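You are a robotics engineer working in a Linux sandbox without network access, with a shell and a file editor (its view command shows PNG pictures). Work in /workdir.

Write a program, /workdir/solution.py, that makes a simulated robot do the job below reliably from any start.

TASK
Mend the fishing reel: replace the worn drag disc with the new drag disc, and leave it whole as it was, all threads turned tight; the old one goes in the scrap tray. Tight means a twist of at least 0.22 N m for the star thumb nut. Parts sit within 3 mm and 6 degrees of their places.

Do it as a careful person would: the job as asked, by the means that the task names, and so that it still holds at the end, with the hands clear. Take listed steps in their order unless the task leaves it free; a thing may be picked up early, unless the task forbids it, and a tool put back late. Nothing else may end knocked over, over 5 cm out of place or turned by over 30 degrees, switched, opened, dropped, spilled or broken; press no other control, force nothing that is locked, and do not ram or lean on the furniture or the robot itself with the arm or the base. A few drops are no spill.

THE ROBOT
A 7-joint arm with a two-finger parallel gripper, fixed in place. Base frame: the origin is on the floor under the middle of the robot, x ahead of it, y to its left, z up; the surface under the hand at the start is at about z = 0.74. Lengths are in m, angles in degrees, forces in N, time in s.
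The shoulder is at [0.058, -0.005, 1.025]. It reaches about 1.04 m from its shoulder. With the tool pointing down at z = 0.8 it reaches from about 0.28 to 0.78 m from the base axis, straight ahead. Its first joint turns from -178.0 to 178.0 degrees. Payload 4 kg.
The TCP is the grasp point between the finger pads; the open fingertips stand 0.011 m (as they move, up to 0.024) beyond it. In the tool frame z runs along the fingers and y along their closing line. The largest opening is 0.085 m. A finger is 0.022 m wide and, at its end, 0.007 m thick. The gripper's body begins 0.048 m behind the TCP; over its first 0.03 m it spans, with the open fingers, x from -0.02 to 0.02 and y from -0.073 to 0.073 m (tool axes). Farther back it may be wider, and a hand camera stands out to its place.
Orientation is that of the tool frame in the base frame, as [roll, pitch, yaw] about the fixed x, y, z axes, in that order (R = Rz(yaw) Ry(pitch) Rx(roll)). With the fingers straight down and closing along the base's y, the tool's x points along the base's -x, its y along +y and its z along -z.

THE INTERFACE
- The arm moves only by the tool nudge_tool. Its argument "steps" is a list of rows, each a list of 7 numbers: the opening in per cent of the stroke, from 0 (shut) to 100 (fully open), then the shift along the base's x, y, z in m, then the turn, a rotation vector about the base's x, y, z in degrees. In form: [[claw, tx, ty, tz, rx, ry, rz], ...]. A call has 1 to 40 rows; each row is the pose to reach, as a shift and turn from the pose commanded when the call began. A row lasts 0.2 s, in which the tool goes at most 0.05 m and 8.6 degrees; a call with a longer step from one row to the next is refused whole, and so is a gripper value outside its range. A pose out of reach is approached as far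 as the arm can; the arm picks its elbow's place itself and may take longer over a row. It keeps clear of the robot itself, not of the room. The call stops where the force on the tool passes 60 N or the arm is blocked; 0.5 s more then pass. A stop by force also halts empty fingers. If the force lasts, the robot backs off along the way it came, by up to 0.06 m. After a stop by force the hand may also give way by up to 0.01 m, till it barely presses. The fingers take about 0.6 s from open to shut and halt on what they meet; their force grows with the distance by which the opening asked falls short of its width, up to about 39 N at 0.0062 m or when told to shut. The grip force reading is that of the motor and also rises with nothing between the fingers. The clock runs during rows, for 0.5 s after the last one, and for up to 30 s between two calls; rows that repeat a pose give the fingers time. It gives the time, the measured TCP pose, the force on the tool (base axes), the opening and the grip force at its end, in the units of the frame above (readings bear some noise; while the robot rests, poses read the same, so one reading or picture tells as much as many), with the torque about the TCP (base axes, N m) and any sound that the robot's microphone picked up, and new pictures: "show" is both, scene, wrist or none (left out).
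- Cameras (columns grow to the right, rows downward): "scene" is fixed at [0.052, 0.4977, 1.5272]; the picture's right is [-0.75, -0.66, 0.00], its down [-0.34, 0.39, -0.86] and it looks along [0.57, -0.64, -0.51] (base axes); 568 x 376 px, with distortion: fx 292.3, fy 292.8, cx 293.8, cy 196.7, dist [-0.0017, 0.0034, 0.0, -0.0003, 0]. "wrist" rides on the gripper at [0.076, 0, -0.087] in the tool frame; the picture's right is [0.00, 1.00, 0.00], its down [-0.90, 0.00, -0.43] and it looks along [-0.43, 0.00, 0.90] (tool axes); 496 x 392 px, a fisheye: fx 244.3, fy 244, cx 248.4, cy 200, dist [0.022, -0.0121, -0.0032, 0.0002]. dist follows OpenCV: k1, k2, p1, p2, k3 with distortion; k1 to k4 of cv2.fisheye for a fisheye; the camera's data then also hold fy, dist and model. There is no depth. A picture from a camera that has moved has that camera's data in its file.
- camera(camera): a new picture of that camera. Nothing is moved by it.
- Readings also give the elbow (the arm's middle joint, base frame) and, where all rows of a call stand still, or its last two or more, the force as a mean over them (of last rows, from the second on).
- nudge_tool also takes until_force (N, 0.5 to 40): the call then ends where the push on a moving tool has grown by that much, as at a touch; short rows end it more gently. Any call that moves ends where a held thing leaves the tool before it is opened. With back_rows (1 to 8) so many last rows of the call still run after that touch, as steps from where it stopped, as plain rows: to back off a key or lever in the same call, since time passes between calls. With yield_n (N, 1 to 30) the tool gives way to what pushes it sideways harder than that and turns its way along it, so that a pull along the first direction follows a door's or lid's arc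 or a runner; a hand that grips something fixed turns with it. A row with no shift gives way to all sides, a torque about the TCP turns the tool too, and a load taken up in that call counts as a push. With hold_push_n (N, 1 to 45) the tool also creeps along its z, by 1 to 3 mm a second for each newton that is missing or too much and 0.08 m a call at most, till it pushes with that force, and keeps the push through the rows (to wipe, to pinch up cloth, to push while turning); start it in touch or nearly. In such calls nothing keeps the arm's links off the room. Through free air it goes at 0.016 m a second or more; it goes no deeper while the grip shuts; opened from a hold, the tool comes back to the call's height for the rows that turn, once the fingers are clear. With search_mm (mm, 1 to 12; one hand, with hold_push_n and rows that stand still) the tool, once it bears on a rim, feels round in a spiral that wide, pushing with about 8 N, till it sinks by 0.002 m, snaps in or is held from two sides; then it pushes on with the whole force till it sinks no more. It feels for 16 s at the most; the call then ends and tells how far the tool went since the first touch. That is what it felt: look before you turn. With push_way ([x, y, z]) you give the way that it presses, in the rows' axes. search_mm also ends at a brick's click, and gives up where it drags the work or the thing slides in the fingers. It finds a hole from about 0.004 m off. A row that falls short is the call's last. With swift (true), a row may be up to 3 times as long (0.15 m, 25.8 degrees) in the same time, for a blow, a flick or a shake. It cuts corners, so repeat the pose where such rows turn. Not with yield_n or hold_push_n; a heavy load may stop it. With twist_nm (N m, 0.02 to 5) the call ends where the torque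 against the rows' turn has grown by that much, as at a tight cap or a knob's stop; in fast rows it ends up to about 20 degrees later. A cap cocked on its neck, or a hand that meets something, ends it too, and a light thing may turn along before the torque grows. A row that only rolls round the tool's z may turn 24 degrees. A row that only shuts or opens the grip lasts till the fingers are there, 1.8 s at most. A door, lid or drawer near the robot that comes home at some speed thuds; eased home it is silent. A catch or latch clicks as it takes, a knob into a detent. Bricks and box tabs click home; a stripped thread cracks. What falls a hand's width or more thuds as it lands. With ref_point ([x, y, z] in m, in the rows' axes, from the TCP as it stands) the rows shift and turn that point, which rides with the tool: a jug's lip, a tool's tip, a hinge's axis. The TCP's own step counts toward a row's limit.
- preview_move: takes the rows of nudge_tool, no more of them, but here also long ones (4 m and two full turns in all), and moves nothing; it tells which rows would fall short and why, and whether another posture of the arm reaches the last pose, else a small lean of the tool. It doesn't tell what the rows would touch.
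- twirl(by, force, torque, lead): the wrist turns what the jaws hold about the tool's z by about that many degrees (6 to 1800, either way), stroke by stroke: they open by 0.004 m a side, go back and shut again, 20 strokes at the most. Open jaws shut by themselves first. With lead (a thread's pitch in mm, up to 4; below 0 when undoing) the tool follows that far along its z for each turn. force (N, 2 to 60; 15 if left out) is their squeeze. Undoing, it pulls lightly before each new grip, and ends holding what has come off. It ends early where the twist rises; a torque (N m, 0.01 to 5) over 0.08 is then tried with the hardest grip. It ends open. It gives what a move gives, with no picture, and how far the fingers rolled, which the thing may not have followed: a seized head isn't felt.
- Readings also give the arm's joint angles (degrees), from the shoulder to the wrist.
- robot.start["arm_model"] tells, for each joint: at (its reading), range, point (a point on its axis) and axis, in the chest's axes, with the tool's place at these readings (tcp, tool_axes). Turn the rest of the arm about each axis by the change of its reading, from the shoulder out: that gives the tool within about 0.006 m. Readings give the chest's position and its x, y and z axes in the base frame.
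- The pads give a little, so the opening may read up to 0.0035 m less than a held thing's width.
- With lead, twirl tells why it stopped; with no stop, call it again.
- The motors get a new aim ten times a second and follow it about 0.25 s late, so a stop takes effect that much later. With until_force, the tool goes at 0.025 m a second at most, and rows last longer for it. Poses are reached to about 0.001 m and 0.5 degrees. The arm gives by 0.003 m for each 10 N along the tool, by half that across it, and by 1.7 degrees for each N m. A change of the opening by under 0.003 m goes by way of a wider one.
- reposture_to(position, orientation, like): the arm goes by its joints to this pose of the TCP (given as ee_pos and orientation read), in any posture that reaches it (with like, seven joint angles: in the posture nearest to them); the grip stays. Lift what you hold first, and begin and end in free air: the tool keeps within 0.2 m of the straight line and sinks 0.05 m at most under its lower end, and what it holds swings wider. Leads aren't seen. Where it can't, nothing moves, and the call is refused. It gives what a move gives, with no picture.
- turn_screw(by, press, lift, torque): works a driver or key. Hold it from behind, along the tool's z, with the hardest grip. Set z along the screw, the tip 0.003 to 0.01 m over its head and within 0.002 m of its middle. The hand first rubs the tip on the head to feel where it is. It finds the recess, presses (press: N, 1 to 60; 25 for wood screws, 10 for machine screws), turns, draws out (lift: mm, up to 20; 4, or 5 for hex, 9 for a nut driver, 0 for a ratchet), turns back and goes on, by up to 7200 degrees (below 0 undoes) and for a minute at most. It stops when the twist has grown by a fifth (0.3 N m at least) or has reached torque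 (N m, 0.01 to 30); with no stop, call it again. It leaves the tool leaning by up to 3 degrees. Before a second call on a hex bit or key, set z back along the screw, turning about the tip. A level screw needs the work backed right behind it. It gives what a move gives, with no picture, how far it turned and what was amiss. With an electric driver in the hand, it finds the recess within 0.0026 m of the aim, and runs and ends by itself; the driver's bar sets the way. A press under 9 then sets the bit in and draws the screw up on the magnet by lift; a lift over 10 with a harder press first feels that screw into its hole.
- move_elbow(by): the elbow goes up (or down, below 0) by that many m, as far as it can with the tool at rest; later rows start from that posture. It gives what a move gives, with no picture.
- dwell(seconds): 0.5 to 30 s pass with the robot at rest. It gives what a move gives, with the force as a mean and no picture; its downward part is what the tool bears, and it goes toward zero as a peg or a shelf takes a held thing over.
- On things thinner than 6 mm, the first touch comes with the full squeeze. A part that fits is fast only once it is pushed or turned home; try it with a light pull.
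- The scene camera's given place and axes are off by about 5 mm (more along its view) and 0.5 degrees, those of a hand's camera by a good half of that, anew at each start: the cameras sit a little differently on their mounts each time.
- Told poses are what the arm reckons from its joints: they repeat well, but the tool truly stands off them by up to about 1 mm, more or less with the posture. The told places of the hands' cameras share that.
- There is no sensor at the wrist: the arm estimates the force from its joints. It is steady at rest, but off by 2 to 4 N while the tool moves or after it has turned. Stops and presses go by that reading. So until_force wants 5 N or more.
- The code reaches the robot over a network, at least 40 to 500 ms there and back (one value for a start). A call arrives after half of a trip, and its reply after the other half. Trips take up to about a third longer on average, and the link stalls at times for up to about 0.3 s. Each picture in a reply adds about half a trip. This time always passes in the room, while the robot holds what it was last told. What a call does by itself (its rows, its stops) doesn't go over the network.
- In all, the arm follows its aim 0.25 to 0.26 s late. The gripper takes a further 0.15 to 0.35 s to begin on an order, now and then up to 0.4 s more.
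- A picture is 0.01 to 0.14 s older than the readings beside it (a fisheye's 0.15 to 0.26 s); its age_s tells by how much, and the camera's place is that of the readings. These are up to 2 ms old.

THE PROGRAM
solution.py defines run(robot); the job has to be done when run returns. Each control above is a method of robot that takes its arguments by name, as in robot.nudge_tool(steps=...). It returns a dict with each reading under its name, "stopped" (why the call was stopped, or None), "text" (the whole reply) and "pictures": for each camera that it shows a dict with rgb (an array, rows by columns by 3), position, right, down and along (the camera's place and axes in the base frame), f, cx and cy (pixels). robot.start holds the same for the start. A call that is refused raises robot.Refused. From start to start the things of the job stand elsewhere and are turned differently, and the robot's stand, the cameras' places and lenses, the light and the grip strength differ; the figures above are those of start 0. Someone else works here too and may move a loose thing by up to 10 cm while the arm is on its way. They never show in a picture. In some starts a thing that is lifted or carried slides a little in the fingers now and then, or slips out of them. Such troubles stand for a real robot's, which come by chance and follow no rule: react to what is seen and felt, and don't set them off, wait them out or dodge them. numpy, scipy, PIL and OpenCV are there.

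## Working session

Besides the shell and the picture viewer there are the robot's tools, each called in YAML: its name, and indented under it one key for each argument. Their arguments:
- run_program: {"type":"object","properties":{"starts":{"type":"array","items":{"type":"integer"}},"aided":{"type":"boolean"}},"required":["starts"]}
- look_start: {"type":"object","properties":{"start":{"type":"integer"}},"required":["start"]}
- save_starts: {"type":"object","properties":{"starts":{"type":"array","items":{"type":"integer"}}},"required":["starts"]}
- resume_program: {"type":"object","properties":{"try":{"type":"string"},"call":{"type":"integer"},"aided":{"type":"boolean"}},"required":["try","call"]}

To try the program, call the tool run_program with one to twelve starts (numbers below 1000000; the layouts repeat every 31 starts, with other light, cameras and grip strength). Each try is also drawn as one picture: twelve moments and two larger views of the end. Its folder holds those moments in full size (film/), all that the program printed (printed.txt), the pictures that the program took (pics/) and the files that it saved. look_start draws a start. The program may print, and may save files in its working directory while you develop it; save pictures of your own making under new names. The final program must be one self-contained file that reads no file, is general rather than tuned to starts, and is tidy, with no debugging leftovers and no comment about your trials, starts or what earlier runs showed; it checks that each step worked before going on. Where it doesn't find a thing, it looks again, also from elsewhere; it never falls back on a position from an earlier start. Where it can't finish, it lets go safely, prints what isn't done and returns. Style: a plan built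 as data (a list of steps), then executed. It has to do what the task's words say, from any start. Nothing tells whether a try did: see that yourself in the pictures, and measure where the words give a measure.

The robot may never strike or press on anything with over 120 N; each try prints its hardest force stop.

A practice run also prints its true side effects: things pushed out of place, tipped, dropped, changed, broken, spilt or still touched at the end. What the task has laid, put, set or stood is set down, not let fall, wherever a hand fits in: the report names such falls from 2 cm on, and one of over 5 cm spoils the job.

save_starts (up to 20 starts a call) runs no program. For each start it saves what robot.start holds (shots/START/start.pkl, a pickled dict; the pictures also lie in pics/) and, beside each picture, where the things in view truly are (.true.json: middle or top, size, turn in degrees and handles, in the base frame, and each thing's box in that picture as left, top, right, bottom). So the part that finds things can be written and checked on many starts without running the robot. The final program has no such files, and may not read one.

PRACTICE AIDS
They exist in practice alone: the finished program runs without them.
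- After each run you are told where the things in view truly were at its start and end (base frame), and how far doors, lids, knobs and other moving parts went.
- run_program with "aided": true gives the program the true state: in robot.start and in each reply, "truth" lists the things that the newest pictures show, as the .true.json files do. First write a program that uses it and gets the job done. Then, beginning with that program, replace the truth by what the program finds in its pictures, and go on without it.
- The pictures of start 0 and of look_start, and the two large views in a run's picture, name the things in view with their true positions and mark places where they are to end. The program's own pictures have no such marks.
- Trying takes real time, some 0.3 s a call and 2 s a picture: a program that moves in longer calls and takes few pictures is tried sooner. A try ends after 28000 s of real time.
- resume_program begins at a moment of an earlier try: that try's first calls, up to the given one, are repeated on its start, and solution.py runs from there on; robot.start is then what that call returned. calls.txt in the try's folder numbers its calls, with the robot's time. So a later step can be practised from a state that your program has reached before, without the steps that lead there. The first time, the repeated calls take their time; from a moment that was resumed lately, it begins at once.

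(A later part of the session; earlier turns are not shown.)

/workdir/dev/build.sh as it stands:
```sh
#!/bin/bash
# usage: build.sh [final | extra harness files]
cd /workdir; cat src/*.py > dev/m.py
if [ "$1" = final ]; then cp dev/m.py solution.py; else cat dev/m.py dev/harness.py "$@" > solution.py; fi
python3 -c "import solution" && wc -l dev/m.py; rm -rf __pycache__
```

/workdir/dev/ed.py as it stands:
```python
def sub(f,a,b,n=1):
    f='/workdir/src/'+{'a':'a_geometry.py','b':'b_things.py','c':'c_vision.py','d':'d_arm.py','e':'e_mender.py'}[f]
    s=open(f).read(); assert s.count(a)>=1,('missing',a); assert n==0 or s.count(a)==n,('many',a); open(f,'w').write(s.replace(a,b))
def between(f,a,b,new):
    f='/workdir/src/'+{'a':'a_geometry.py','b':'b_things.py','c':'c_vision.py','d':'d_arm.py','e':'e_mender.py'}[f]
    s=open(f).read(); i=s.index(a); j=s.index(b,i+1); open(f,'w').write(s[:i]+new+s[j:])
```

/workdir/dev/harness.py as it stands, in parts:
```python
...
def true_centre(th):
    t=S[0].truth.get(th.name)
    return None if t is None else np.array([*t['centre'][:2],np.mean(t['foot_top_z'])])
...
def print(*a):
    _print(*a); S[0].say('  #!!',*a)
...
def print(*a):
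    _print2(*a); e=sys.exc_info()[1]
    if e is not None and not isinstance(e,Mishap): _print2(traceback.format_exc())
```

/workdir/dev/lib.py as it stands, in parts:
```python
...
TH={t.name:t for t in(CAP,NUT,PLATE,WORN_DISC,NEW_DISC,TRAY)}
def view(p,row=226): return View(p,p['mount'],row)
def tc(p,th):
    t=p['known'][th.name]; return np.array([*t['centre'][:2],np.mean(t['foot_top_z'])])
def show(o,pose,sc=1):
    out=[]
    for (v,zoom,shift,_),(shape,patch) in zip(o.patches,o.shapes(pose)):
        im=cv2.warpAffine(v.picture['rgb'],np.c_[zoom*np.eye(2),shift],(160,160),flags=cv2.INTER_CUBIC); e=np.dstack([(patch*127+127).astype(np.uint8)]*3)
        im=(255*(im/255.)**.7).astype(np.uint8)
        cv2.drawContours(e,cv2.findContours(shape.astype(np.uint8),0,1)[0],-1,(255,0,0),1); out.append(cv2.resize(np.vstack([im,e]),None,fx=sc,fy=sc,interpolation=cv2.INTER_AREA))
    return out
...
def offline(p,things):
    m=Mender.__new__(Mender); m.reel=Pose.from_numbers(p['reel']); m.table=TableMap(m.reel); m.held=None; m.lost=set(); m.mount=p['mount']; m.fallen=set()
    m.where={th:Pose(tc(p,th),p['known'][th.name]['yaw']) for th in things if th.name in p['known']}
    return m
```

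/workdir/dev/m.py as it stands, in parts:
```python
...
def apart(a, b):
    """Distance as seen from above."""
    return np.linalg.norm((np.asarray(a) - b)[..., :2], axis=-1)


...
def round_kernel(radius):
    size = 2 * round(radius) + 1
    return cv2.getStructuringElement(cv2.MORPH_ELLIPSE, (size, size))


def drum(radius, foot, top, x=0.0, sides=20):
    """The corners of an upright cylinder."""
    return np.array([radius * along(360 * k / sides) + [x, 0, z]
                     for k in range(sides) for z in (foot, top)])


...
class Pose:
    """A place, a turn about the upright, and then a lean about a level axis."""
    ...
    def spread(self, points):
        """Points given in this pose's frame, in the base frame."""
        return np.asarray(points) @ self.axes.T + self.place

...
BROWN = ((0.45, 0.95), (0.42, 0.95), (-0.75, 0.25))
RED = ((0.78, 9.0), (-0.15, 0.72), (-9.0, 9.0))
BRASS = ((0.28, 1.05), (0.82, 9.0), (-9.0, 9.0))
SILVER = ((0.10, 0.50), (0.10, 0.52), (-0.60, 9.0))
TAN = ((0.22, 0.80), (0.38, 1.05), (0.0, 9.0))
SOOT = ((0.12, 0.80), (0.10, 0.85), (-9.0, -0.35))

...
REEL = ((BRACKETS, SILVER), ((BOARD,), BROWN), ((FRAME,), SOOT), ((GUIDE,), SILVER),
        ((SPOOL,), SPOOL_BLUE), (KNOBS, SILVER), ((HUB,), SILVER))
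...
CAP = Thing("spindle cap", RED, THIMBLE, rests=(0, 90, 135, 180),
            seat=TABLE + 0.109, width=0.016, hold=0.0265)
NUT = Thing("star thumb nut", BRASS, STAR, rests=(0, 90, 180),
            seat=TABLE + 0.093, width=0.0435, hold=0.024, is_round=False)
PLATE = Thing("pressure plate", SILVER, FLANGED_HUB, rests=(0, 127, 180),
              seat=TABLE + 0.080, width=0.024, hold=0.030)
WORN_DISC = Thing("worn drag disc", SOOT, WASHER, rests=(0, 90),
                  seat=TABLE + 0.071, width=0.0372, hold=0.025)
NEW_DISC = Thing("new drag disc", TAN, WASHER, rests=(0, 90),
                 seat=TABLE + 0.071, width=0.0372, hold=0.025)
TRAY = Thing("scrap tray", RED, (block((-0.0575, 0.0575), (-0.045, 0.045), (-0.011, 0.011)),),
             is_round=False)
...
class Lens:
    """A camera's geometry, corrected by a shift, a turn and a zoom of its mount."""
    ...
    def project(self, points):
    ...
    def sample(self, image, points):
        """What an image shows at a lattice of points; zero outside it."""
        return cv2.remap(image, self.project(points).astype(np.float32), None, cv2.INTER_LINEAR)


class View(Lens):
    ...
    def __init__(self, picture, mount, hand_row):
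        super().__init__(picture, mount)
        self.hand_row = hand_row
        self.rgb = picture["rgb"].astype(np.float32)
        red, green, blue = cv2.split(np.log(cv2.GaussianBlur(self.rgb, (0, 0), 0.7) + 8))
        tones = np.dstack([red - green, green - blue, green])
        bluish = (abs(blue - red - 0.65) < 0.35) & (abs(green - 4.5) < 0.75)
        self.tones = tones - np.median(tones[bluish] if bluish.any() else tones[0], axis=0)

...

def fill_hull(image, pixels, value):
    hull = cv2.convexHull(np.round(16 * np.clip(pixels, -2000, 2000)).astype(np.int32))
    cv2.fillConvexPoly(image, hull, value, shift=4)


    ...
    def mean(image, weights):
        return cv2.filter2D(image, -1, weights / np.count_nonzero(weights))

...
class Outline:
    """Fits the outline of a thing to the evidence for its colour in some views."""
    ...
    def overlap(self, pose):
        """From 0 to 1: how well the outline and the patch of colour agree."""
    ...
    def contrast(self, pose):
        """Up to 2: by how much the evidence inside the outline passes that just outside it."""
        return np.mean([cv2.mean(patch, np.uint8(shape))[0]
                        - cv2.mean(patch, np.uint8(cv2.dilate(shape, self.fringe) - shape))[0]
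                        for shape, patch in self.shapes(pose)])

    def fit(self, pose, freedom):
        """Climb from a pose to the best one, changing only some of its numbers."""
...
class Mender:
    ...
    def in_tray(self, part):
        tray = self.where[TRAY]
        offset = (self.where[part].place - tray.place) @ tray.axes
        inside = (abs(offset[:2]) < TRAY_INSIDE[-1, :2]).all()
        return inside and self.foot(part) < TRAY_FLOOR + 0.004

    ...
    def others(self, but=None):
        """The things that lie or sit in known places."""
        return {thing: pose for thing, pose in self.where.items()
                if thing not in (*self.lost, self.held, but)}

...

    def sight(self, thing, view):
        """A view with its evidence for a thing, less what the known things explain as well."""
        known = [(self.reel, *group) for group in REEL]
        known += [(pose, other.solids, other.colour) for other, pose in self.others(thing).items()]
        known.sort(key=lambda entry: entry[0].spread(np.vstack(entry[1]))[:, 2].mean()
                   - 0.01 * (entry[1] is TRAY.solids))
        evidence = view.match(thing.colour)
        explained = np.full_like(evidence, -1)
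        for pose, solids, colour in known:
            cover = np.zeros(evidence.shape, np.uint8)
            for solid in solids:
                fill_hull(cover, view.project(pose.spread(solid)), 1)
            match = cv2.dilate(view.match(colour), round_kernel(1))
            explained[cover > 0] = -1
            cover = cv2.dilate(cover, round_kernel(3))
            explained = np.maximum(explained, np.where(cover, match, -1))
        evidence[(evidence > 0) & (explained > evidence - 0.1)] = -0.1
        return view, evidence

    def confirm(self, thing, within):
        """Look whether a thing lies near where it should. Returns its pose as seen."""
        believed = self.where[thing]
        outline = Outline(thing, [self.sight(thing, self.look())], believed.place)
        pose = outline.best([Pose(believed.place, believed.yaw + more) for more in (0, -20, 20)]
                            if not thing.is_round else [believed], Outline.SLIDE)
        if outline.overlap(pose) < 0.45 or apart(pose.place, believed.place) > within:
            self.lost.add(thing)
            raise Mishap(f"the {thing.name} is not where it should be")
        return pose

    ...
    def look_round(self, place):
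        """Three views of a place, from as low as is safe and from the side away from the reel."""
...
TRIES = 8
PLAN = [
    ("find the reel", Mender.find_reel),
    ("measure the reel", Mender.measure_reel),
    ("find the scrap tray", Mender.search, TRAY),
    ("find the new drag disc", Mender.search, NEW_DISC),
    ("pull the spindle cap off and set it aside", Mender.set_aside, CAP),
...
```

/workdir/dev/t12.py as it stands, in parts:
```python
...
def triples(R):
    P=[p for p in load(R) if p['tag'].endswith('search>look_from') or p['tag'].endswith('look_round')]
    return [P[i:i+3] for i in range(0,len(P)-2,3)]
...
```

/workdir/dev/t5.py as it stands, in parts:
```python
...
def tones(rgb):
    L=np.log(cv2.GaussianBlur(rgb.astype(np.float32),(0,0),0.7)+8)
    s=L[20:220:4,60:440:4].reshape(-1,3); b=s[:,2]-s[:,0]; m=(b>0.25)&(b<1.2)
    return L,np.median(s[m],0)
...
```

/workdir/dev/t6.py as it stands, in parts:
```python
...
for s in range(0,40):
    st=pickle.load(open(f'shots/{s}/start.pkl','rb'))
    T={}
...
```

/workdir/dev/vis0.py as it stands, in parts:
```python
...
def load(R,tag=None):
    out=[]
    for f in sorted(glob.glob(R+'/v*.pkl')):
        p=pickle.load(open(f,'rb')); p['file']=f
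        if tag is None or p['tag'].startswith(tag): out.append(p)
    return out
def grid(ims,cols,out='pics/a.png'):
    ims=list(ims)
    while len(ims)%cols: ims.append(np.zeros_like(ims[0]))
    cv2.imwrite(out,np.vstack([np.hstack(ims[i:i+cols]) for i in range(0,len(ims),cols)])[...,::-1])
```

```bash
cd /workdir; cat > dev/t32.py <<'EOF'
from lib import *
ims=[];o2=[]
for R in ('runs/030_start104','runs/030_start107'):
    k=0
    for p in load(R):
        if p.get('model')!='fisheye' or NEW_DISC.name not in p['known'] or p['reel'] is None: continue
        c=tc(p,NEW_DISC); l=Lens(p,p['mount']); px=l.project(c)
        if np.linalg.norm(l.eye-c)<.2 and 30<px[1]<215 and abs(px[0]-248)<50 and c[2]<.76 and 'follow' in p['tag']:
            k+=1
            if k in(1,3,4):
                v=view(p); ims.append(p['rgb']); m=offline(p,TH.values()); s=Pose(c); o=Outline(NEW_DISC,[m.sight(NEW_DISC,v)],c); s=o.fit(s,Outline.SLIDE); o2+=show(o,s,1.55)
                pts=c+drum(.012,.0045,.0045); print(R,p['file'],np.median(v.sample(v.tones,pts[None])[0],0),np.median(v.sample(v.rgb,pts[None])[0],0),np.median(v.sample(v.rgb,(c+drum(.04,0,0))[None])[0],0),o.overlap(s),o.contrast(s))
grid(ims,3); a=cv2.imread('pics/a.png'); b=np.hstack(o2)[...,::-1]; cv2.imwrite('pics/a.png',np.vstack([a,b]))
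EOF
python3 dev/t32.py
```

```text
runs/030_start104 runs/030_start104/v0541.pkl [0.27 0.36 0.63] [255.   255.   254.62] [170.53 225.42 254.81] 0.17215048 0.7613852964029473
runs/030_start107 runs/030_start107/v0071.pkl [0.36 0.41 0.25] [246.05 223.88 174.37] [128.8  172.83 205.44] 0.49077082 1.1444783260742033
runs/030_start107 runs/030_start107/v0174.pkl [0.37 0.43 0.31] [248.02 225.89 174.45] [131.39 174.89 206.54] 0.9250593 1.3902614087476237
runs/030_start107 runs/030_start107/v0212.pkl [0.35 0.39 0.22] [237.34 216.18 167.68] [124.46 166.45 197.23] 0.060487382 1.0162330425670918Traceback (most recent call last):
  File "/workdir/dev/t32.py", line 13, in <module>
    grid(ims,3); a=cv2.imread('pics/a.png'); b=np.hstack(o2)[...,::-1]; cv2.imwrite('pics/a.png',np.vstack([a,b]))
                                                                                                 ~~~~~~~~~^^^^^^^
    return _nx.concatenate(arrs, 0, dtype=dtype, casting=casting)
           ~~~~~~~~~~~~~~~^^^^^^^^^^^^^^^^^^^^^^^^^^^^^^^^^^^^^^^
ValueError: all the input array dimensions except for the concatenation axis must match exactly, but along dimension 1, the array at index 0 has size 1488 and the array at index 1 has size 992
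```

View /workdir/pics/a.png

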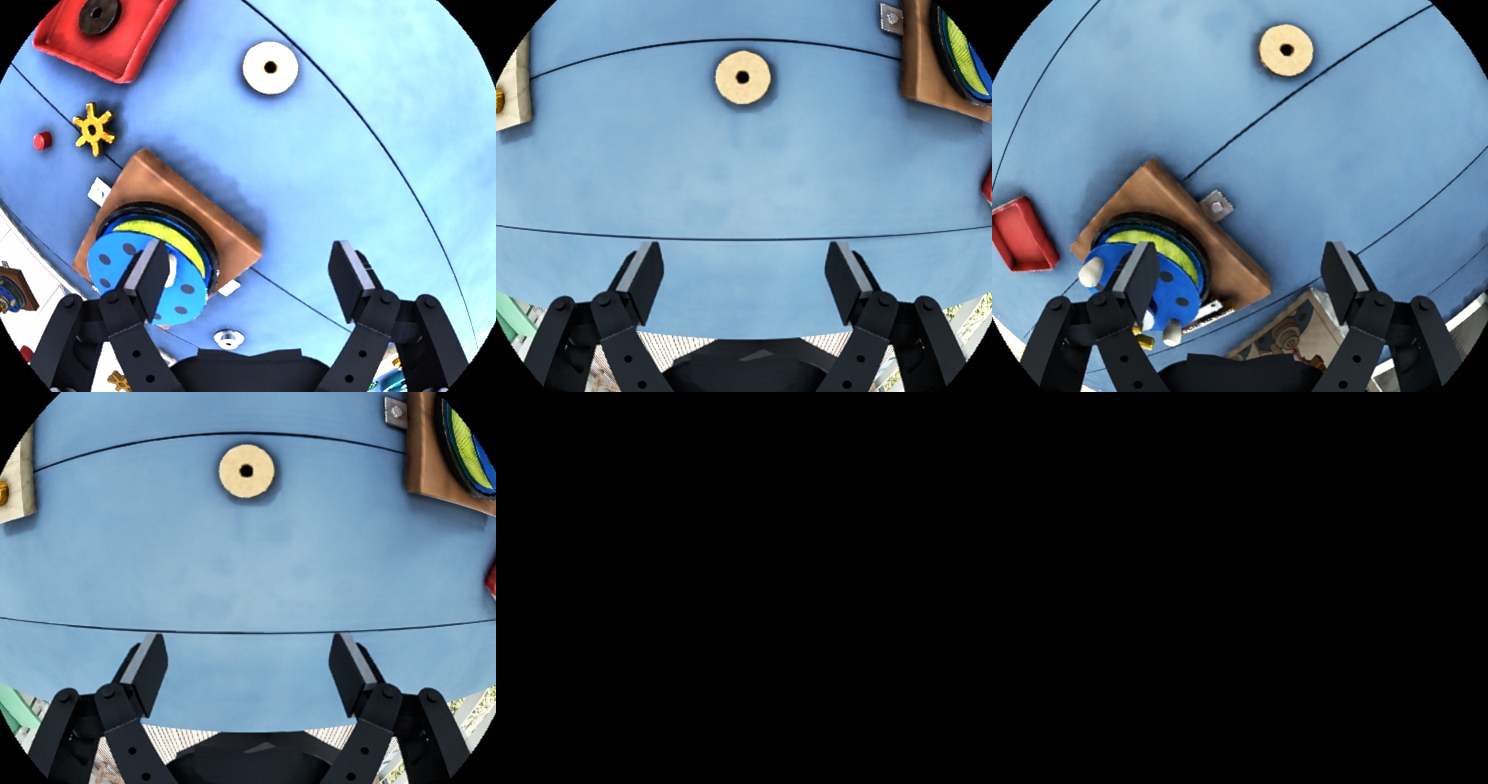

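```bash
cd /workdir; cat > dev/x_survey.py <<'EOF'

def survey(m):
    for th in (TRAY,NEW_DISC):
        t=S[0].truth.get(th.name)
        if t: m.where[th]=Pose(true_centre(th),t['yaw']); m.lost.discard(th)
    m.look_round(m.reel.spread([-0.11, 0, 0.12]))
    m.look_round(m.where[NEW_DISC].place)
PLAN[2:]=[('survey',survey)]; TRIES=2
EOF
dev/build.sh dev/x_survey.py; ls shots | wc -l
```

```text
1488 dev/m.py
40
```

save_starts:
  starts: [200,201,202,203,204,205,206,207,208,209,210,211,212,213,214,215,216,217,218,219]

```text
shots/200: start.pkl, pics/000_scene.true.json, pics/000_wrist.true.json
shots/201: start.pkl, pics/000_scene.true.json, pics/000_wrist.true.json
shots/202: start.pkl, pics/000_scene.true.json, pics/000_wrist.true.json
shots/203: start.pkl, pics/000_scene.true.json, pics/000_wrist.true.json
shots/204: start.pkl, pics/000_scene.true.json, pics/000_wrist.true.json
shots/205: start.pkl, pics/000_scene.true.json, pics/000_wrist.true.json
shots/206: start.pkl, pics/000_scene.true.json, pics/000_wrist.true.json
shots/207: start.pkl, pics/000_scene.true.json, pics/000_wrist.true.json
shots/208: start.pkl, pics/000_scene.true.json, pics/000_wrist.true.json
shots/209: start.pkl, pics/000_scene.true.json, pics/000_wrist.true.json
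shots/210: start.pkl, pics/000_scene.true.json, pics/000_wrist.true.json
shots/211: start.pkl, pics/000_scene.true.json, pics/000_wrist.true.json
shots/212: start.pkl, pics/000_scene.true.json, pics/000_wrist.true.json
shots/213: start.pkl, pics/000_scene.true.json, pics/000_wrist.true.json
shots/214: start.pkl, pics/000_scene.true.json, pics/000_wrist.true.json
shots/215: start.pkl, pics/000_scene.true.json, pics/000_wrist.true.json
shots/216: start.pkl, pics/000_scene.true.json, pics/000_wrist.true.json
shots/217: start.pkl, pics/000_scene.true.json, pics/000_wrist.true.json
shots/218: start.pkl, pics/000_scene.true.json, pics/000_wrist.true.json
shots/219: start.pkl, pics/000_scene.true.json, pics/000_wrist.true.json
```

save_starts:
  starts: [220,221,222,223,224,225,226,227,228,229,230,231,232,233,234,235,236,237,104,107]

```text
shots/220: start.pkl, pics/000_scene.true.json, pics/000_wrist.true.json
shots/221: start.pkl, pics/000_scene.true.json, pics/000_wrist.true.json
shots/222: start.pkl, pics/000_scene.true.json, pics/000_wrist.true.json
shots/223: start.pkl, pics/000_scene.true.json, pics/000_wrist.true.json
shots/224: start.pkl, pics/000_scene.true.json, pics/000_wrist.true.json
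shots/225: start.pkl, pics/000_scene.true.json, pics/000_wrist.true.json
shots/226: start.pkl, pics/000_scene.true.json, pics/000_wrist.true.json
shots/227: start.pkl, pics/000_scene.true.json, pics/000_wrist.true.json
shots/228: start.pkl, pics/000_scene.true.json, pics/000_wrist.true.json
shots/229: start.pkl, pics/000_scene.true.json, pics/000_wrist.true.json
shots/230: start.pkl, pics/000_scene.true.json, pics/000_wrist.true.json
shots/231: start.pkl, pics/000_scene.true.json, pics/000_wrist.true.json
shots/232: start.pkl, pics/000_scene.true.json, pics/000_wrist.true.json
shots/233: start.pkl, pics/000_scene.true.json, pics/000_wrist.true.json
shots/234: start.pkl, pics/000_scene.true.json, pics/000_wrist.true.json
shots/235: start.pkl, pics/000_scene.true.json, pics/000_wrist.true.json
shots/236: start.pkl, pics/000_scene.true.json, pics/000_wrist.true.json
shots/237: start.pkl, pics/000_scene.true.json, pics/000_wrist.true.json
shots/104: start.pkl, pics/000_scene.true.json, pics/000_wrist.true.json
shots/107: start.pkl, pics/000_scene.true.json, pics/000_wrist.true.json
```

```bash
cd /workdir; cat > dev/t33.py <<'EOF'
from lib import *
ims=[]
for d in sorted(glob.glob('shots/*'),key=lambda d:int(d[6:])):
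    s=pickle.load(open(d+'/start.pkl','rb')); im=cv2.resize(s['pictures']['wrist']['rgb'],(186,147),interpolation=cv2.INTER_AREA)
    cv2.putText(im,d[6:],(2,14),0,.5,(255,255,0),2); ims.append(im)
grid(ims,10)
EOF
python3 dev/t33.py
cat > dev/t34.py <<'EOF'
from lib import *
rows=[]
RAD={CAP:(.004,),NUT:(.0075,),PLATE:(.009,.015),WORN_DISC:(.012,),NEW_DISC:(.012,),TRAY:(.03,)}
for R in sorted(glob.glob('runs/0[1-3]*')):
    for f in sorted(glob.glob(R+'/v*.pkl')):
        p=pickle.load(open(f,'rb'))
        if p.get('model')!='fisheye' or p.get('reel') is None or not p.get('truth') or not np.any(p['mount']) or 'known' not in p: continue
        l=Lens(p,p['mount']); v=None
        for t in p['truth']:
            th=TH.get(t['name'])
            if not th or t['tilt']>3: continue
            c=tc(p,th); px=l.project(c)
            if not(np.linalg.norm(l.eye-c)<.3 and 25<px[1]<200 and abs(px[0]-248)<150 and t['foot_top_z'][0]<.745): continue
            if v is None:
                v=view(p); red,green,blue=cv2.split(np.log(cv2.GaussianBlur(v.rgb,(0,0),.7)+8)); b=(abs(blue-red-.65)<.35)&(abs(green-4.5)<.75); glob_=np.median(v.rgb[b],0)
            pts=np.vstack([c+drum(r,th.height/2,th.height/2) for r in RAD[th]])
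            own=np.median(v.sample(v.rgb,pts[None])[0],0); ring=v.sample(v.rgb,(c+drum(th.radius+.025,0,0))[None])[0]
            rows.append((R,f,th.name,own,np.median(ring,0),glob_))
pickle.dump(rows,open('dev/tones.pkl','wb')); print(len(rows))
EOF
time python3 dev/t34.py
```

```text
5237
real	1m4.391s
user	0m53.950s
sys	0m6.271s
```

View /workdir/pics/a.png

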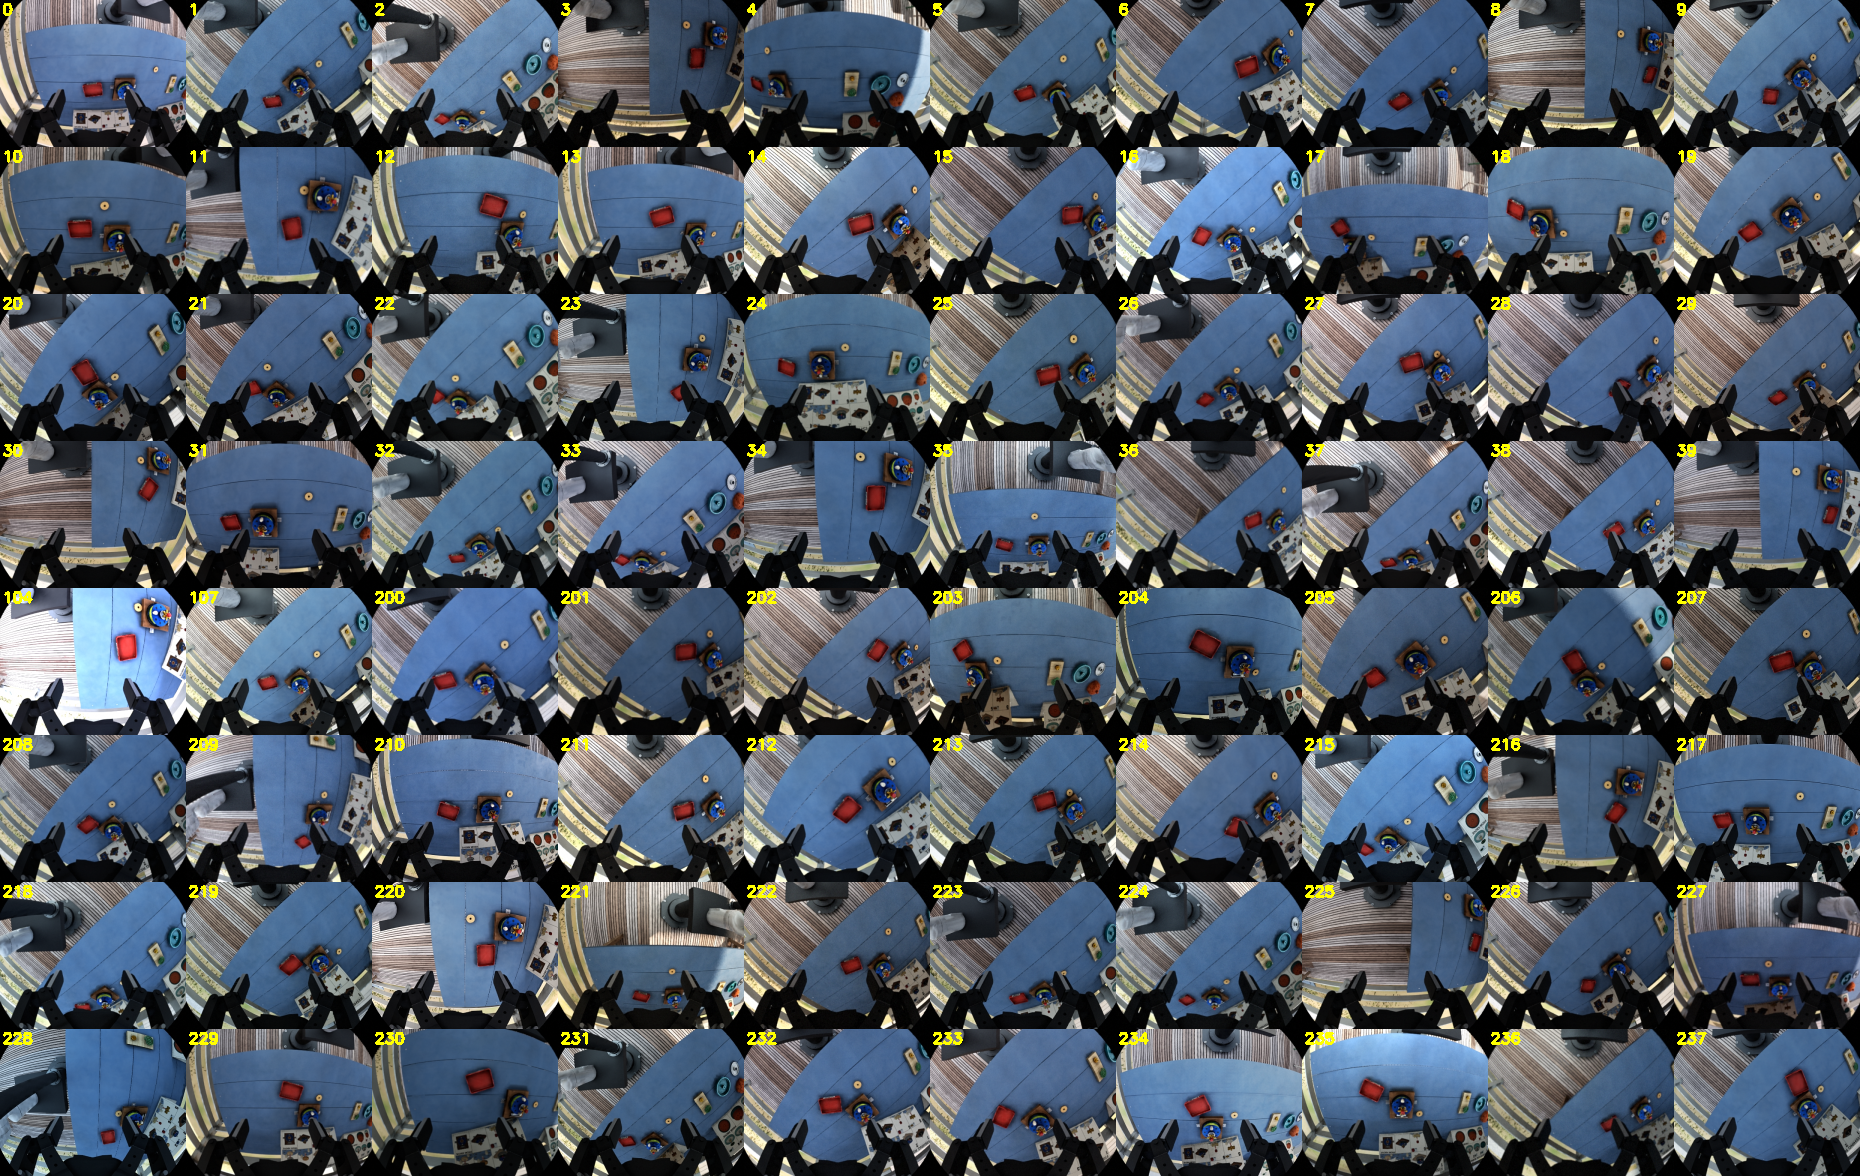

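```bash
cd /workdir; cat > dev/t35.py <<'EOF'
from lib import *
rows=pickle.load(open('dev/tones.pkl','rb'))
def tone(c): r,g,b=np.log(np.asarray(c)+8).T; return np.c_[r-g,g-b,g]
COL={CAP:(255,0,0),NUT:(220,200,0),PLATE:(130,130,130),WORN_DISC:(0,0,0),NEW_DISC:(240,140,40),TRAY:(200,0,160)}
ims=[]
for mode in ('global','abs'):
  for ax in ((0,1),(1,2)):
    im=np.full((700,700,3),255,np.uint8)
    def P(x,y): return (int(200+x*300),int(450-y*250))
    for k in np.arange(-1,2,.2): cv2.line(im,P(k,-2),P(k,2),(220,220,220)); cv2.line(im,P(-2,k),P(2,k),(220,220,220)); cv2.putText(im,'%.1f'%k,P(k,-.95),0,.4,(0,0,0)); cv2.putText(im,'%.1f'%k,P(-.65,k),0,.4,(0,0,0))
    for th in COL:
        r=[x for x in rows if x[2]==th.name]; ref=tone([x[5] for x in r]) if mode=='global' else np.array([-.3,-.3,4.6])
        t=tone([x[3] for x in r])-ref; tb=tone([x[4] for x in r])-ref
        if ax==(0,1): print(mode,th.name,len(r),np.percentile(t,(0.2,2,50,98,99.8),axis=0).T.round(2).tolist())
        for a in t: cv2.circle(im,P(a[ax[0]],a[ax[1]]),2,COL[th],-1)
        for a in tb: cv2.circle(im,P(a[ax[0]],a[ax[1]]),1,(60,120,255),-1)
    cv2.putText(im,mode+str(ax),(10,20),0,.6,(0,0,0)); ims.append(im)
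grid(ims,2)
EOF
python3 dev/t35.py
```

```text
global spindle cap 977 [[0.52, 0.98, 1.51, 1.79, 1.83], [0.16, 0.18, 0.29, 0.36, 0.71], [-1.2, -1.11, -0.81, -0.23, 0.25]]
global star thumb nut 607 [[0.28, 0.33, 0.62, 0.76, 0.8], [0.73, 1.02, 1.55, 1.87, 1.9], [-0.72, -0.62, -0.12, 0.65, 0.75]]
global pressure plate 370 [[0.22, 0.23, 0.29, 0.42, 0.44], [0.12, 0.16, 0.26, 0.38, 0.4], [-0.57, -0.45, 0.26, 0.88, 0.98]]
global worn drag disc 343 [[0.23, 0.28, 0.5, 0.65, 0.68], [0.21, 0.25, 0.43, 0.55, 0.58], [-1.83, -1.76, -1.44, -0.57, -0.27]]
global new drag disc 1191 [[0.25, 0.28, 0.46, 0.55, 0.56], [0.39, 0.42, 0.68, 0.75, 0.77], [0.16, 0.23, 0.44, 0.58, 0.67]]
global scrap tray 1749 [[0.81, 1.03, 1.35, 1.63, 1.78], [0.2, 0.23, 0.34, 0.43, 0.47], [-1.69, -1.41, -0.91, -0.45, -0.18]]
abs spindle cap 977 [[0.48, 0.99, 1.52, 1.8, 1.86], [0.19, 0.21, 0.31, 0.4, 0.76], [-1.17, -1.08, -0.62, 0.2, 0.4]]
abs star thumb nut 607 [[0.29, 0.35, 0.62, 0.78, 0.82], [0.74, 1.05, 1.57, 1.89, 1.94], [-0.66, -0.53, 0.13, 0.91, 0.97]]
abs pressure plate 370 [[0.19, 0.21, 0.3, 0.44, 0.48], [0.17, 0.19, 0.28, 0.4, 0.45], [-0.51, -0.36, 0.43, 0.97, 0.97]]
abs worn drag disc 343 [[0.22, 0.28, 0.52, 0.69, 0.72], [0.21, 0.25, 0.47, 0.63, 0.65], [-1.84, -1.73, -1.15, -0.2, 0.06]]
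abs new drag disc 1191 [[0.3, 0.3, 0.47, 0.56, 0.57], [0.31, 0.53, 0.7, 0.78, 0.79], [0.29, 0.35, 0.61, 0.97, 0.97]]
abs scrap tray 1749 [[0.84, 1.05, 1.36, 1.66, 1.84], [0.23, 0.25, 0.36, 0.48, 0.52], [-1.75, -1.43, -0.71, -0.07, 0.17]]
```

View /workdir/pics/a.png

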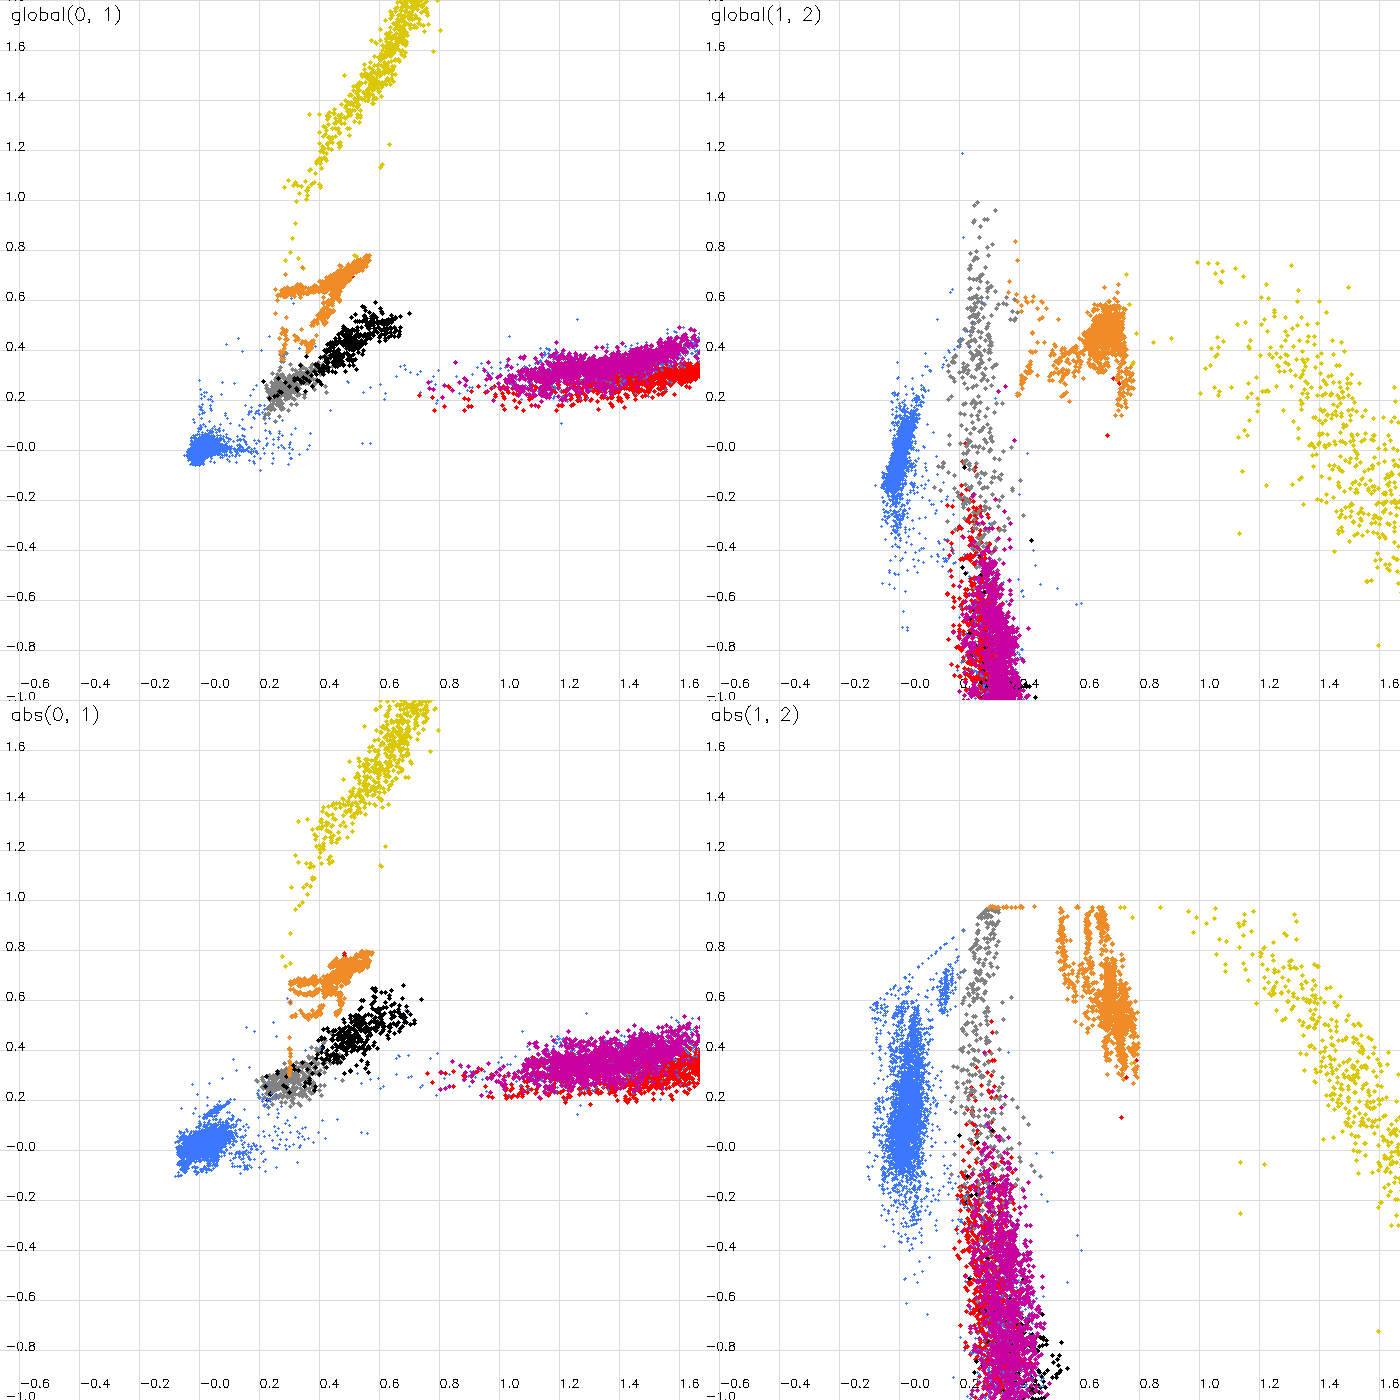

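```bash
cd /workdir; cp dev/m.py dev/m_old.py; cat > dev/p7.py <<'EOF'
from ed import *
sub('b','RED = ((0.78, 9.0)','RED = ((0.72, 9.0)')
sub('b','BRASS = ((0.28, 1.05), (0.82, 9.0)','BRASS = ((0.20, 1.05), (0.78, 9.0)')
sub('b','TAN = ((0.22, 0.80), (0.38, 1.05), (0.0, 9.0))','TAN = ((0.18, 0.80), (0.28, 1.05), (0.0, 9.0))')
sub('b','SOOT = ((0.12, 0.80), (0.10, 0.85), (-9.0, -0.35))','SOOT = ((0.12, 0.80), (0.08, 0.85), (-9.0, -0.25))')
sub('b','SILVER = ((0.10, 0.50), (0.10, 0.52)','SILVER = ((0.10, 0.52), (0.06, 0.52)')
between('c','        red, green, blue = cv2.split(np.log','def fill_hull','''        smooth = cv2.GaussianBlur(self.rgb, (0, 0), 0.7)
        red, green, blue = cv2.split(np.log(smooth + 8))
        tones = np.dstack([red - green, green - blue, green])
        bluish = (abs(blue - red - 0.65) < 0.35) & (abs(green - 4.5) < 0.75)
        tones -= np.median(tones[bluish] if bluish.any() else tones[0], axis=0)
        # An overexposed channel is in truth brighter than it reads, so a tone has two bounds.
        red, green, blue = cv2.split(0.3 * np.clip((smooth - 240) / 12, 0, 1))
        self.most = tones + np.dstack([red, green, green])
        self.least = tones - np.maximum(np.dstack([green - red, blue - red, 0 * green]), 0)

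    def match(self, colour):
        """Per pixel: 1 for this colour, 0.3 for its hue alone, -1 for others, 0 if hidden."""
        low, high = np.array(colour, np.float32).T
        inside = np.minimum(self.most - low, high - self.least) / 0.08
        evidence = np.clip(inside, np.float32([-1, -1, 0.3]), 1).min(axis=2)
        evidence[self.hand_row:] = 0
        return evidence


''')
between('e','    def sight(self','    def confirm(','''    def sight(self, thing, view):
        """A view with its evidence for a thing, less what other known things explain as well."""
        known = [(self.reel, *group) for group in REEL]
        known += [(pose, other.solids, None if other is thing else other.colour)
                  for other, pose in self.others().items()]
        known.sort(key=lambda entry: entry[0].spread(np.vstack(entry[1]))[:, 2].mean()
                   - 0.01 * (entry[1] is TRAY.solids))
        evidence = view.match(thing.colour)
        explained = np.full_like(evidence, -1)
        for pose, solids, colour in known:
            cover = np.zeros(evidence.shape, np.uint8)
            for solid in solids:
                fill_hull(cover, view.project(pose.spread(solid)), 1)
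            explained[cover > 0] = -1
            if colour:
                match = cv2.dilate(view.match(colour), round_kernel(1))
                cover = cv2.dilate(cover, round_kernel(3))
                explained = np.maximum(explained, np.where(cover, match, -1))
        evidence[(evidence > 0) & (explained > evidence - 0.1)] = -0.1
        return view, evidence

''')
EOF
python3 dev/p7.py; dev/build.sh
cat > dev/t36.py <<'EOF'
# collect triples of look_round views centred on a thing that lies flat on the table
from lib import *
out=[]
for R in sorted(glob.glob('runs/0[23]*')):
    if R[5:8] in('026','028','029'): continue
    ps=[p for p in load(R) if p['tag'].endswith('look_from') and 'bore' not in p['tag'] and p['truth']]
    seen={}
    for i in range(0,len(ps)-2):
        a,b,c=ps[i:i+3]; e=[np.array(q['position']) for q in (a,b,c)]
        if abs(apart(e[0],e[2])-.16)>.004 or abs(apart(e[0],e[1])-.1063)>.004 or abs(apart(e[2],e[1])-.1063)>.004: continue
        for t in b['truth']:
            th=TH.get(t['name'])
            if th and t['tilt']<3 and apart(tc(b,th),e[1])<.025 and b['position'][2]-tc(b,th)[2]<.24 and t['foot_top_z'][0]<.745:
                key=(th.name,tuple(np.round(tc(b,th)[:2],2)))
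                if key not in seen: seen[key]=1; out.append((th.name,[q['file'] for q in (a,b,c)]))
pickle.dump(out,open('dev/triples.pkl','wb')); import collections; print(collections.Counter(n for n,_ in out))
EOF
python3 dev/t36.py
cat > dev/t37.py <<'EOF'
import sys,importlib
sys.modules['m']=importlib.import_module(sys.argv[1])
from lib import *
from collections import defaultdict
def fx(p,kind):
    x=p['rgb'].astype(np.float32); level=np.median(x[40:200,100:400,1])
    if kind=='bright': x=x*215/level
    if kind=='dark': x=x*55/level+np.random.default_rng(0).normal(0,2,x.shape)
    if kind=='pale': x[...,2]=x[...,1]+.7*(x[...,2]-x[...,1]); x[...,0]=x[...,1]+.85*(x[...,0]-x[...,1])
    return dict(p,rgb=np.clip(x,0,255).astype(np.uint8))
res=defaultdict(list)
for name,fs in pickle.load(open('dev/triples.pkl','rb')):
    th=TH[name]; ps=[pickle.load(open(f,'rb')) for f in fs]; m=offline(ps[1],TH.values()); s=m.where[th]; m.lost.add(th)
    if th is CAP and TRAY in m.where and m.in_tray(th): continue
    for kind in ('as is','bright','dark','pale'):
        if kind=='pale' and '107' in fs[0]: continue
        o=Outline(th,[m.sight(th,view(fx(p,kind))) for p in ps],s.place)
        res[name,kind].append((o.overlap(s),o.contrast(s),fs[1][5:]))
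for k,r in sorted(res.items()):
    a=np.array([x[:2] for x in r]); print(sys.argv[1],k,len(r),'overlap',np.percentile(a[:,0],(0,10,50)),'contrast',np.percentile(a[:,1],(0,10,50)),r[a[:,1].argmin()][2])
EOF
time (python3 dev/t37.py m_old > /tmp/o1 & python3 dev/t37.py m > /tmp/o2; wait); paste -d'\n' /tmp/o1 /tmp/o2
```

```text
1495 dev/m.py
Counter({'new drag disc': 58, 'star thumb nut': 45, 'scrap tray': 38, 'spindle cap': 31, 'pressure plate': 19, 'worn drag disc': 6})
m_old ('new drag disc', 'as is') 58 overlap [0.35 0.91 0.94] contrast [1.1  1.49 1.56] 030_start107/v0071.pkl
m ('new drag disc', 'as is') 58 overlap [0.89 0.92 0.94] contrast [1.23 1.48 1.53] 022_start27/v0052.pkl
m_old ('new drag disc', 'bright') 58 overlap [0.   0.15 0.52] contrast [0.01 0.53 0.86] 025_start37/v0108.pkl
m ('new drag disc', 'bright') 58 overlap [0.83 0.89 0.92] contrast [1.27 1.43 1.5 ] 023_start6/v0288.pkl
m_old ('new drag disc', 'dark') 58 overlap [0.   0.91 0.93] contrast [0.76 1.48 1.56] 030_start107/v0071.pkl
m ('new drag disc', 'dark') 58 overlap [0.88 0.91 0.94] contrast [1.19 1.48 1.53] 022_start27/v0052.pkl
m_old ('new drag disc', 'pale') 57 overlap [0.   0.09 0.92] contrast [0.66 1.02 1.5 ] 030_start103/v0050.pkl
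m ('new drag disc', 'pale') 57 overlap [0.89 0.92 0.94] contrast [1.22 1.49 1.57] 022_start27/v0052.pkl
m_old ('pressure plate', 'as is') 19 overlap [0.85 0.87 0.94] contrast [1.2  1.34 1.5 ] 023_start30/v0241.pkl
m ('pressure plate', 'as is') 19 overlap [0.85 0.89 0.94] contrast [1.2  1.39 1.46] 023_start30/v0241.pkl
m_old ('pressure plate', 'bright') 19 overlap [0.81 0.86 0.93] contrast [1.25 1.29 1.51] 023_start30/v0241.pkl
m ('pressure plate', 'bright') 19 overlap [0.81 0.87 0.92] contrast [1.24 1.29 1.51] 023_start3/v0540.pkl
m_old ('pressure plate', 'dark') 19 overlap [0.74 0.87 0.94] contrast [1.06 1.33 1.51] 030_start107/v0788.pkl
m ('pressure plate', 'dark') 19 overlap [0.87 0.89 0.95] contrast [1.19 1.33 1.48] 023_start30/v0241.pkl
m_old ('pressure plate', 'pale') 18 overlap [0.88 0.91 0.94] contrast [1.2  1.37 1.48] 023_start30/v0241.pkl
m ('pressure plate', 'pale') 18 overlap [0.88 0.91 0.95] contrast [1.19 1.41 1.5 ] 023_start30/v0241.pkl
m_old ('scrap tray', 'as is') 38 overlap [0.85 0.93 0.95] contrast [1.26 1.41 1.49] 022_start30/v0235.pkl
m ('scrap tray', 'as is') 38 overlap [0.85 0.93 0.95] contrast [1.24 1.39 1.48] 022_start30/v0235.pkl
m_old ('scrap tray', 'bright') 38 overlap [0.61 0.7  0.79] contrast [0.89 1.05 1.21] 022_start27/v0034.pkl
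m ('scrap tray', 'bright') 38 overlap [0.8  0.85 0.91] contrast [1.18 1.27 1.41] 022_start27/v0034.pkl
m_old ('scrap tray', 'dark') 38 overlap [0.84 0.93 0.95] contrast [1.26 1.42 1.5 ] 022_start30/v0235.pkl
m ('scrap tray', 'dark') 38 overlap [0.85 0.93 0.95] contrast [1.24 1.41 1.48] 022_start30/v0235.pkl
m_old ('scrap tray', 'pale') 37 overlap [0.84 0.92 0.95] contrast [1.28 1.44 1.51] 023_start30/v0313.pkl
m ('scrap tray', 'pale') 37 overlap [0.84 0.93 0.95] contrast [1.26 1.43 1.5 ] 022_start30/v0235.pkl
m_old ('spindle cap', 'as is') 23 overlap [0.14 0.86 0.9 ] contrast [0.24 1.52 1.57] 022_start24/v0282.pkl
m ('spindle cap', 'as is') 23 overlap [0.15 0.87 0.91] contrast [0.26 1.53 1.58] 022_start24/v0282.pkl
m_old ('spindle cap', 'bright') 23 overlap [0.13 0.71 0.85] contrast [0.22 1.27 1.48] 022_start24/v0282.pkl
m ('spindle cap', 'bright') 23 overlap [0.15 0.83 0.9 ] contrast [0.32 1.46 1.56] 022_start24/v0282.pkl
m_old ('spindle cap', 'dark') 23 overlap [0.14 0.85 0.89] contrast [0.23 1.51 1.55] 022_start24/v0282.pkl
m ('spindle cap', 'dark') 23 overlap [0.15 0.86 0.9 ] contrast [0.24 1.53 1.57] 022_start24/v0282.pkl
m_old ('spindle cap', 'pale') 23 overlap [0.13 0.85 0.88] contrast [0.23 1.51 1.55] 022_start24/v0282.pkl
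m ('spindle cap', 'pale') 23 overlap [0.14 0.86 0.89] contrast [0.24 1.52 1.56] 022_start24/v0282.pkl
m_old ('star thumb nut', 'as is') 45 overlap [0.71 0.75 0.78] contrast [1.23 1.35 1.4 ] 030_start107/v0413.pkl
m ('star thumb nut', 'as is') 45 overlap [0.74 0.76 0.79] contrast [1.33 1.37 1.41] 027_start1/v0212.pkl
m_old ('star thumb nut', 'bright') 45 overlap [0.4  0.55 0.75] contrast [0.77 0.97 1.3 ] 030_start108/v0167.pkl
m ('star thumb nut', 'bright') 45 overlap [0.66 0.76 0.79] contrast [1.17 1.36 1.42] 023_start27/v0710.pkl
m_old ('star thumb nut', 'dark') 45 overlap [0.54 0.71 0.75] contrast [0.97 1.26 1.33] 030_start107/v0413.pkl
m ('star thumb nut', 'dark') 45 overlap [0.64 0.73 0.76] contrast [1.13 1.3  1.35] 030_start107/v0413.pkl
m_old ('star thumb nut', 'pale') 44 overlap [0.07 0.2  0.47] contrast [0.39 0.53 0.83] 030_start108/v0167.pkl
m ('star thumb nut', 'pale') 44 overlap [0.21 0.34 0.58] contrast [0.54 0.72 1.  ] 030_start102/v0198.pkl
m_old ('worn drag disc', 'as is') 6 overlap [0.87 0.87 0.9 ] contrast [1.47 1.5  1.57] 022_start25/v0256.pkl
m ('worn drag disc', 'as is') 6 overlap [0.86 0.86 0.91] contrast [1.46 1.5  1.56] 022_start25/v0256.pkl
m_old ('worn drag disc', 'bright') 6 overlap [0.29 0.53 0.84] contrast [0.82 0.95 1.39] 030_start108/v0204.pkl
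m ('worn drag disc', 'bright') 6 overlap [0.46 0.61 0.83] contrast [0.9 1.  1.4] 030_start108/v0204.pkl
m_old ('worn drag disc', 'dark') 6 overlap [0.87 0.88 0.91] contrast [1.47 1.47 1.57] 022_start25/v0256.pkl
m ('worn drag disc', 'dark') 6 overlap [0.87 0.88 0.91] contrast [1.46 1.47 1.56] 022_start25/v0256.pkl
m_old ('worn drag disc', 'pale') 6 overlap [0.84 0.86 0.9 ] contrast [1.31 1.4  1.59] 030_start108/v0204.pkl
m ('worn drag disc', 'pale') 6 overlap [0.84 0.86 0.9 ] contrast [1.32 1.4  1.58] 030_start108/v0204.pkl
real	6m44.511s
user	13m11.438s
sys	0m0.801s
```

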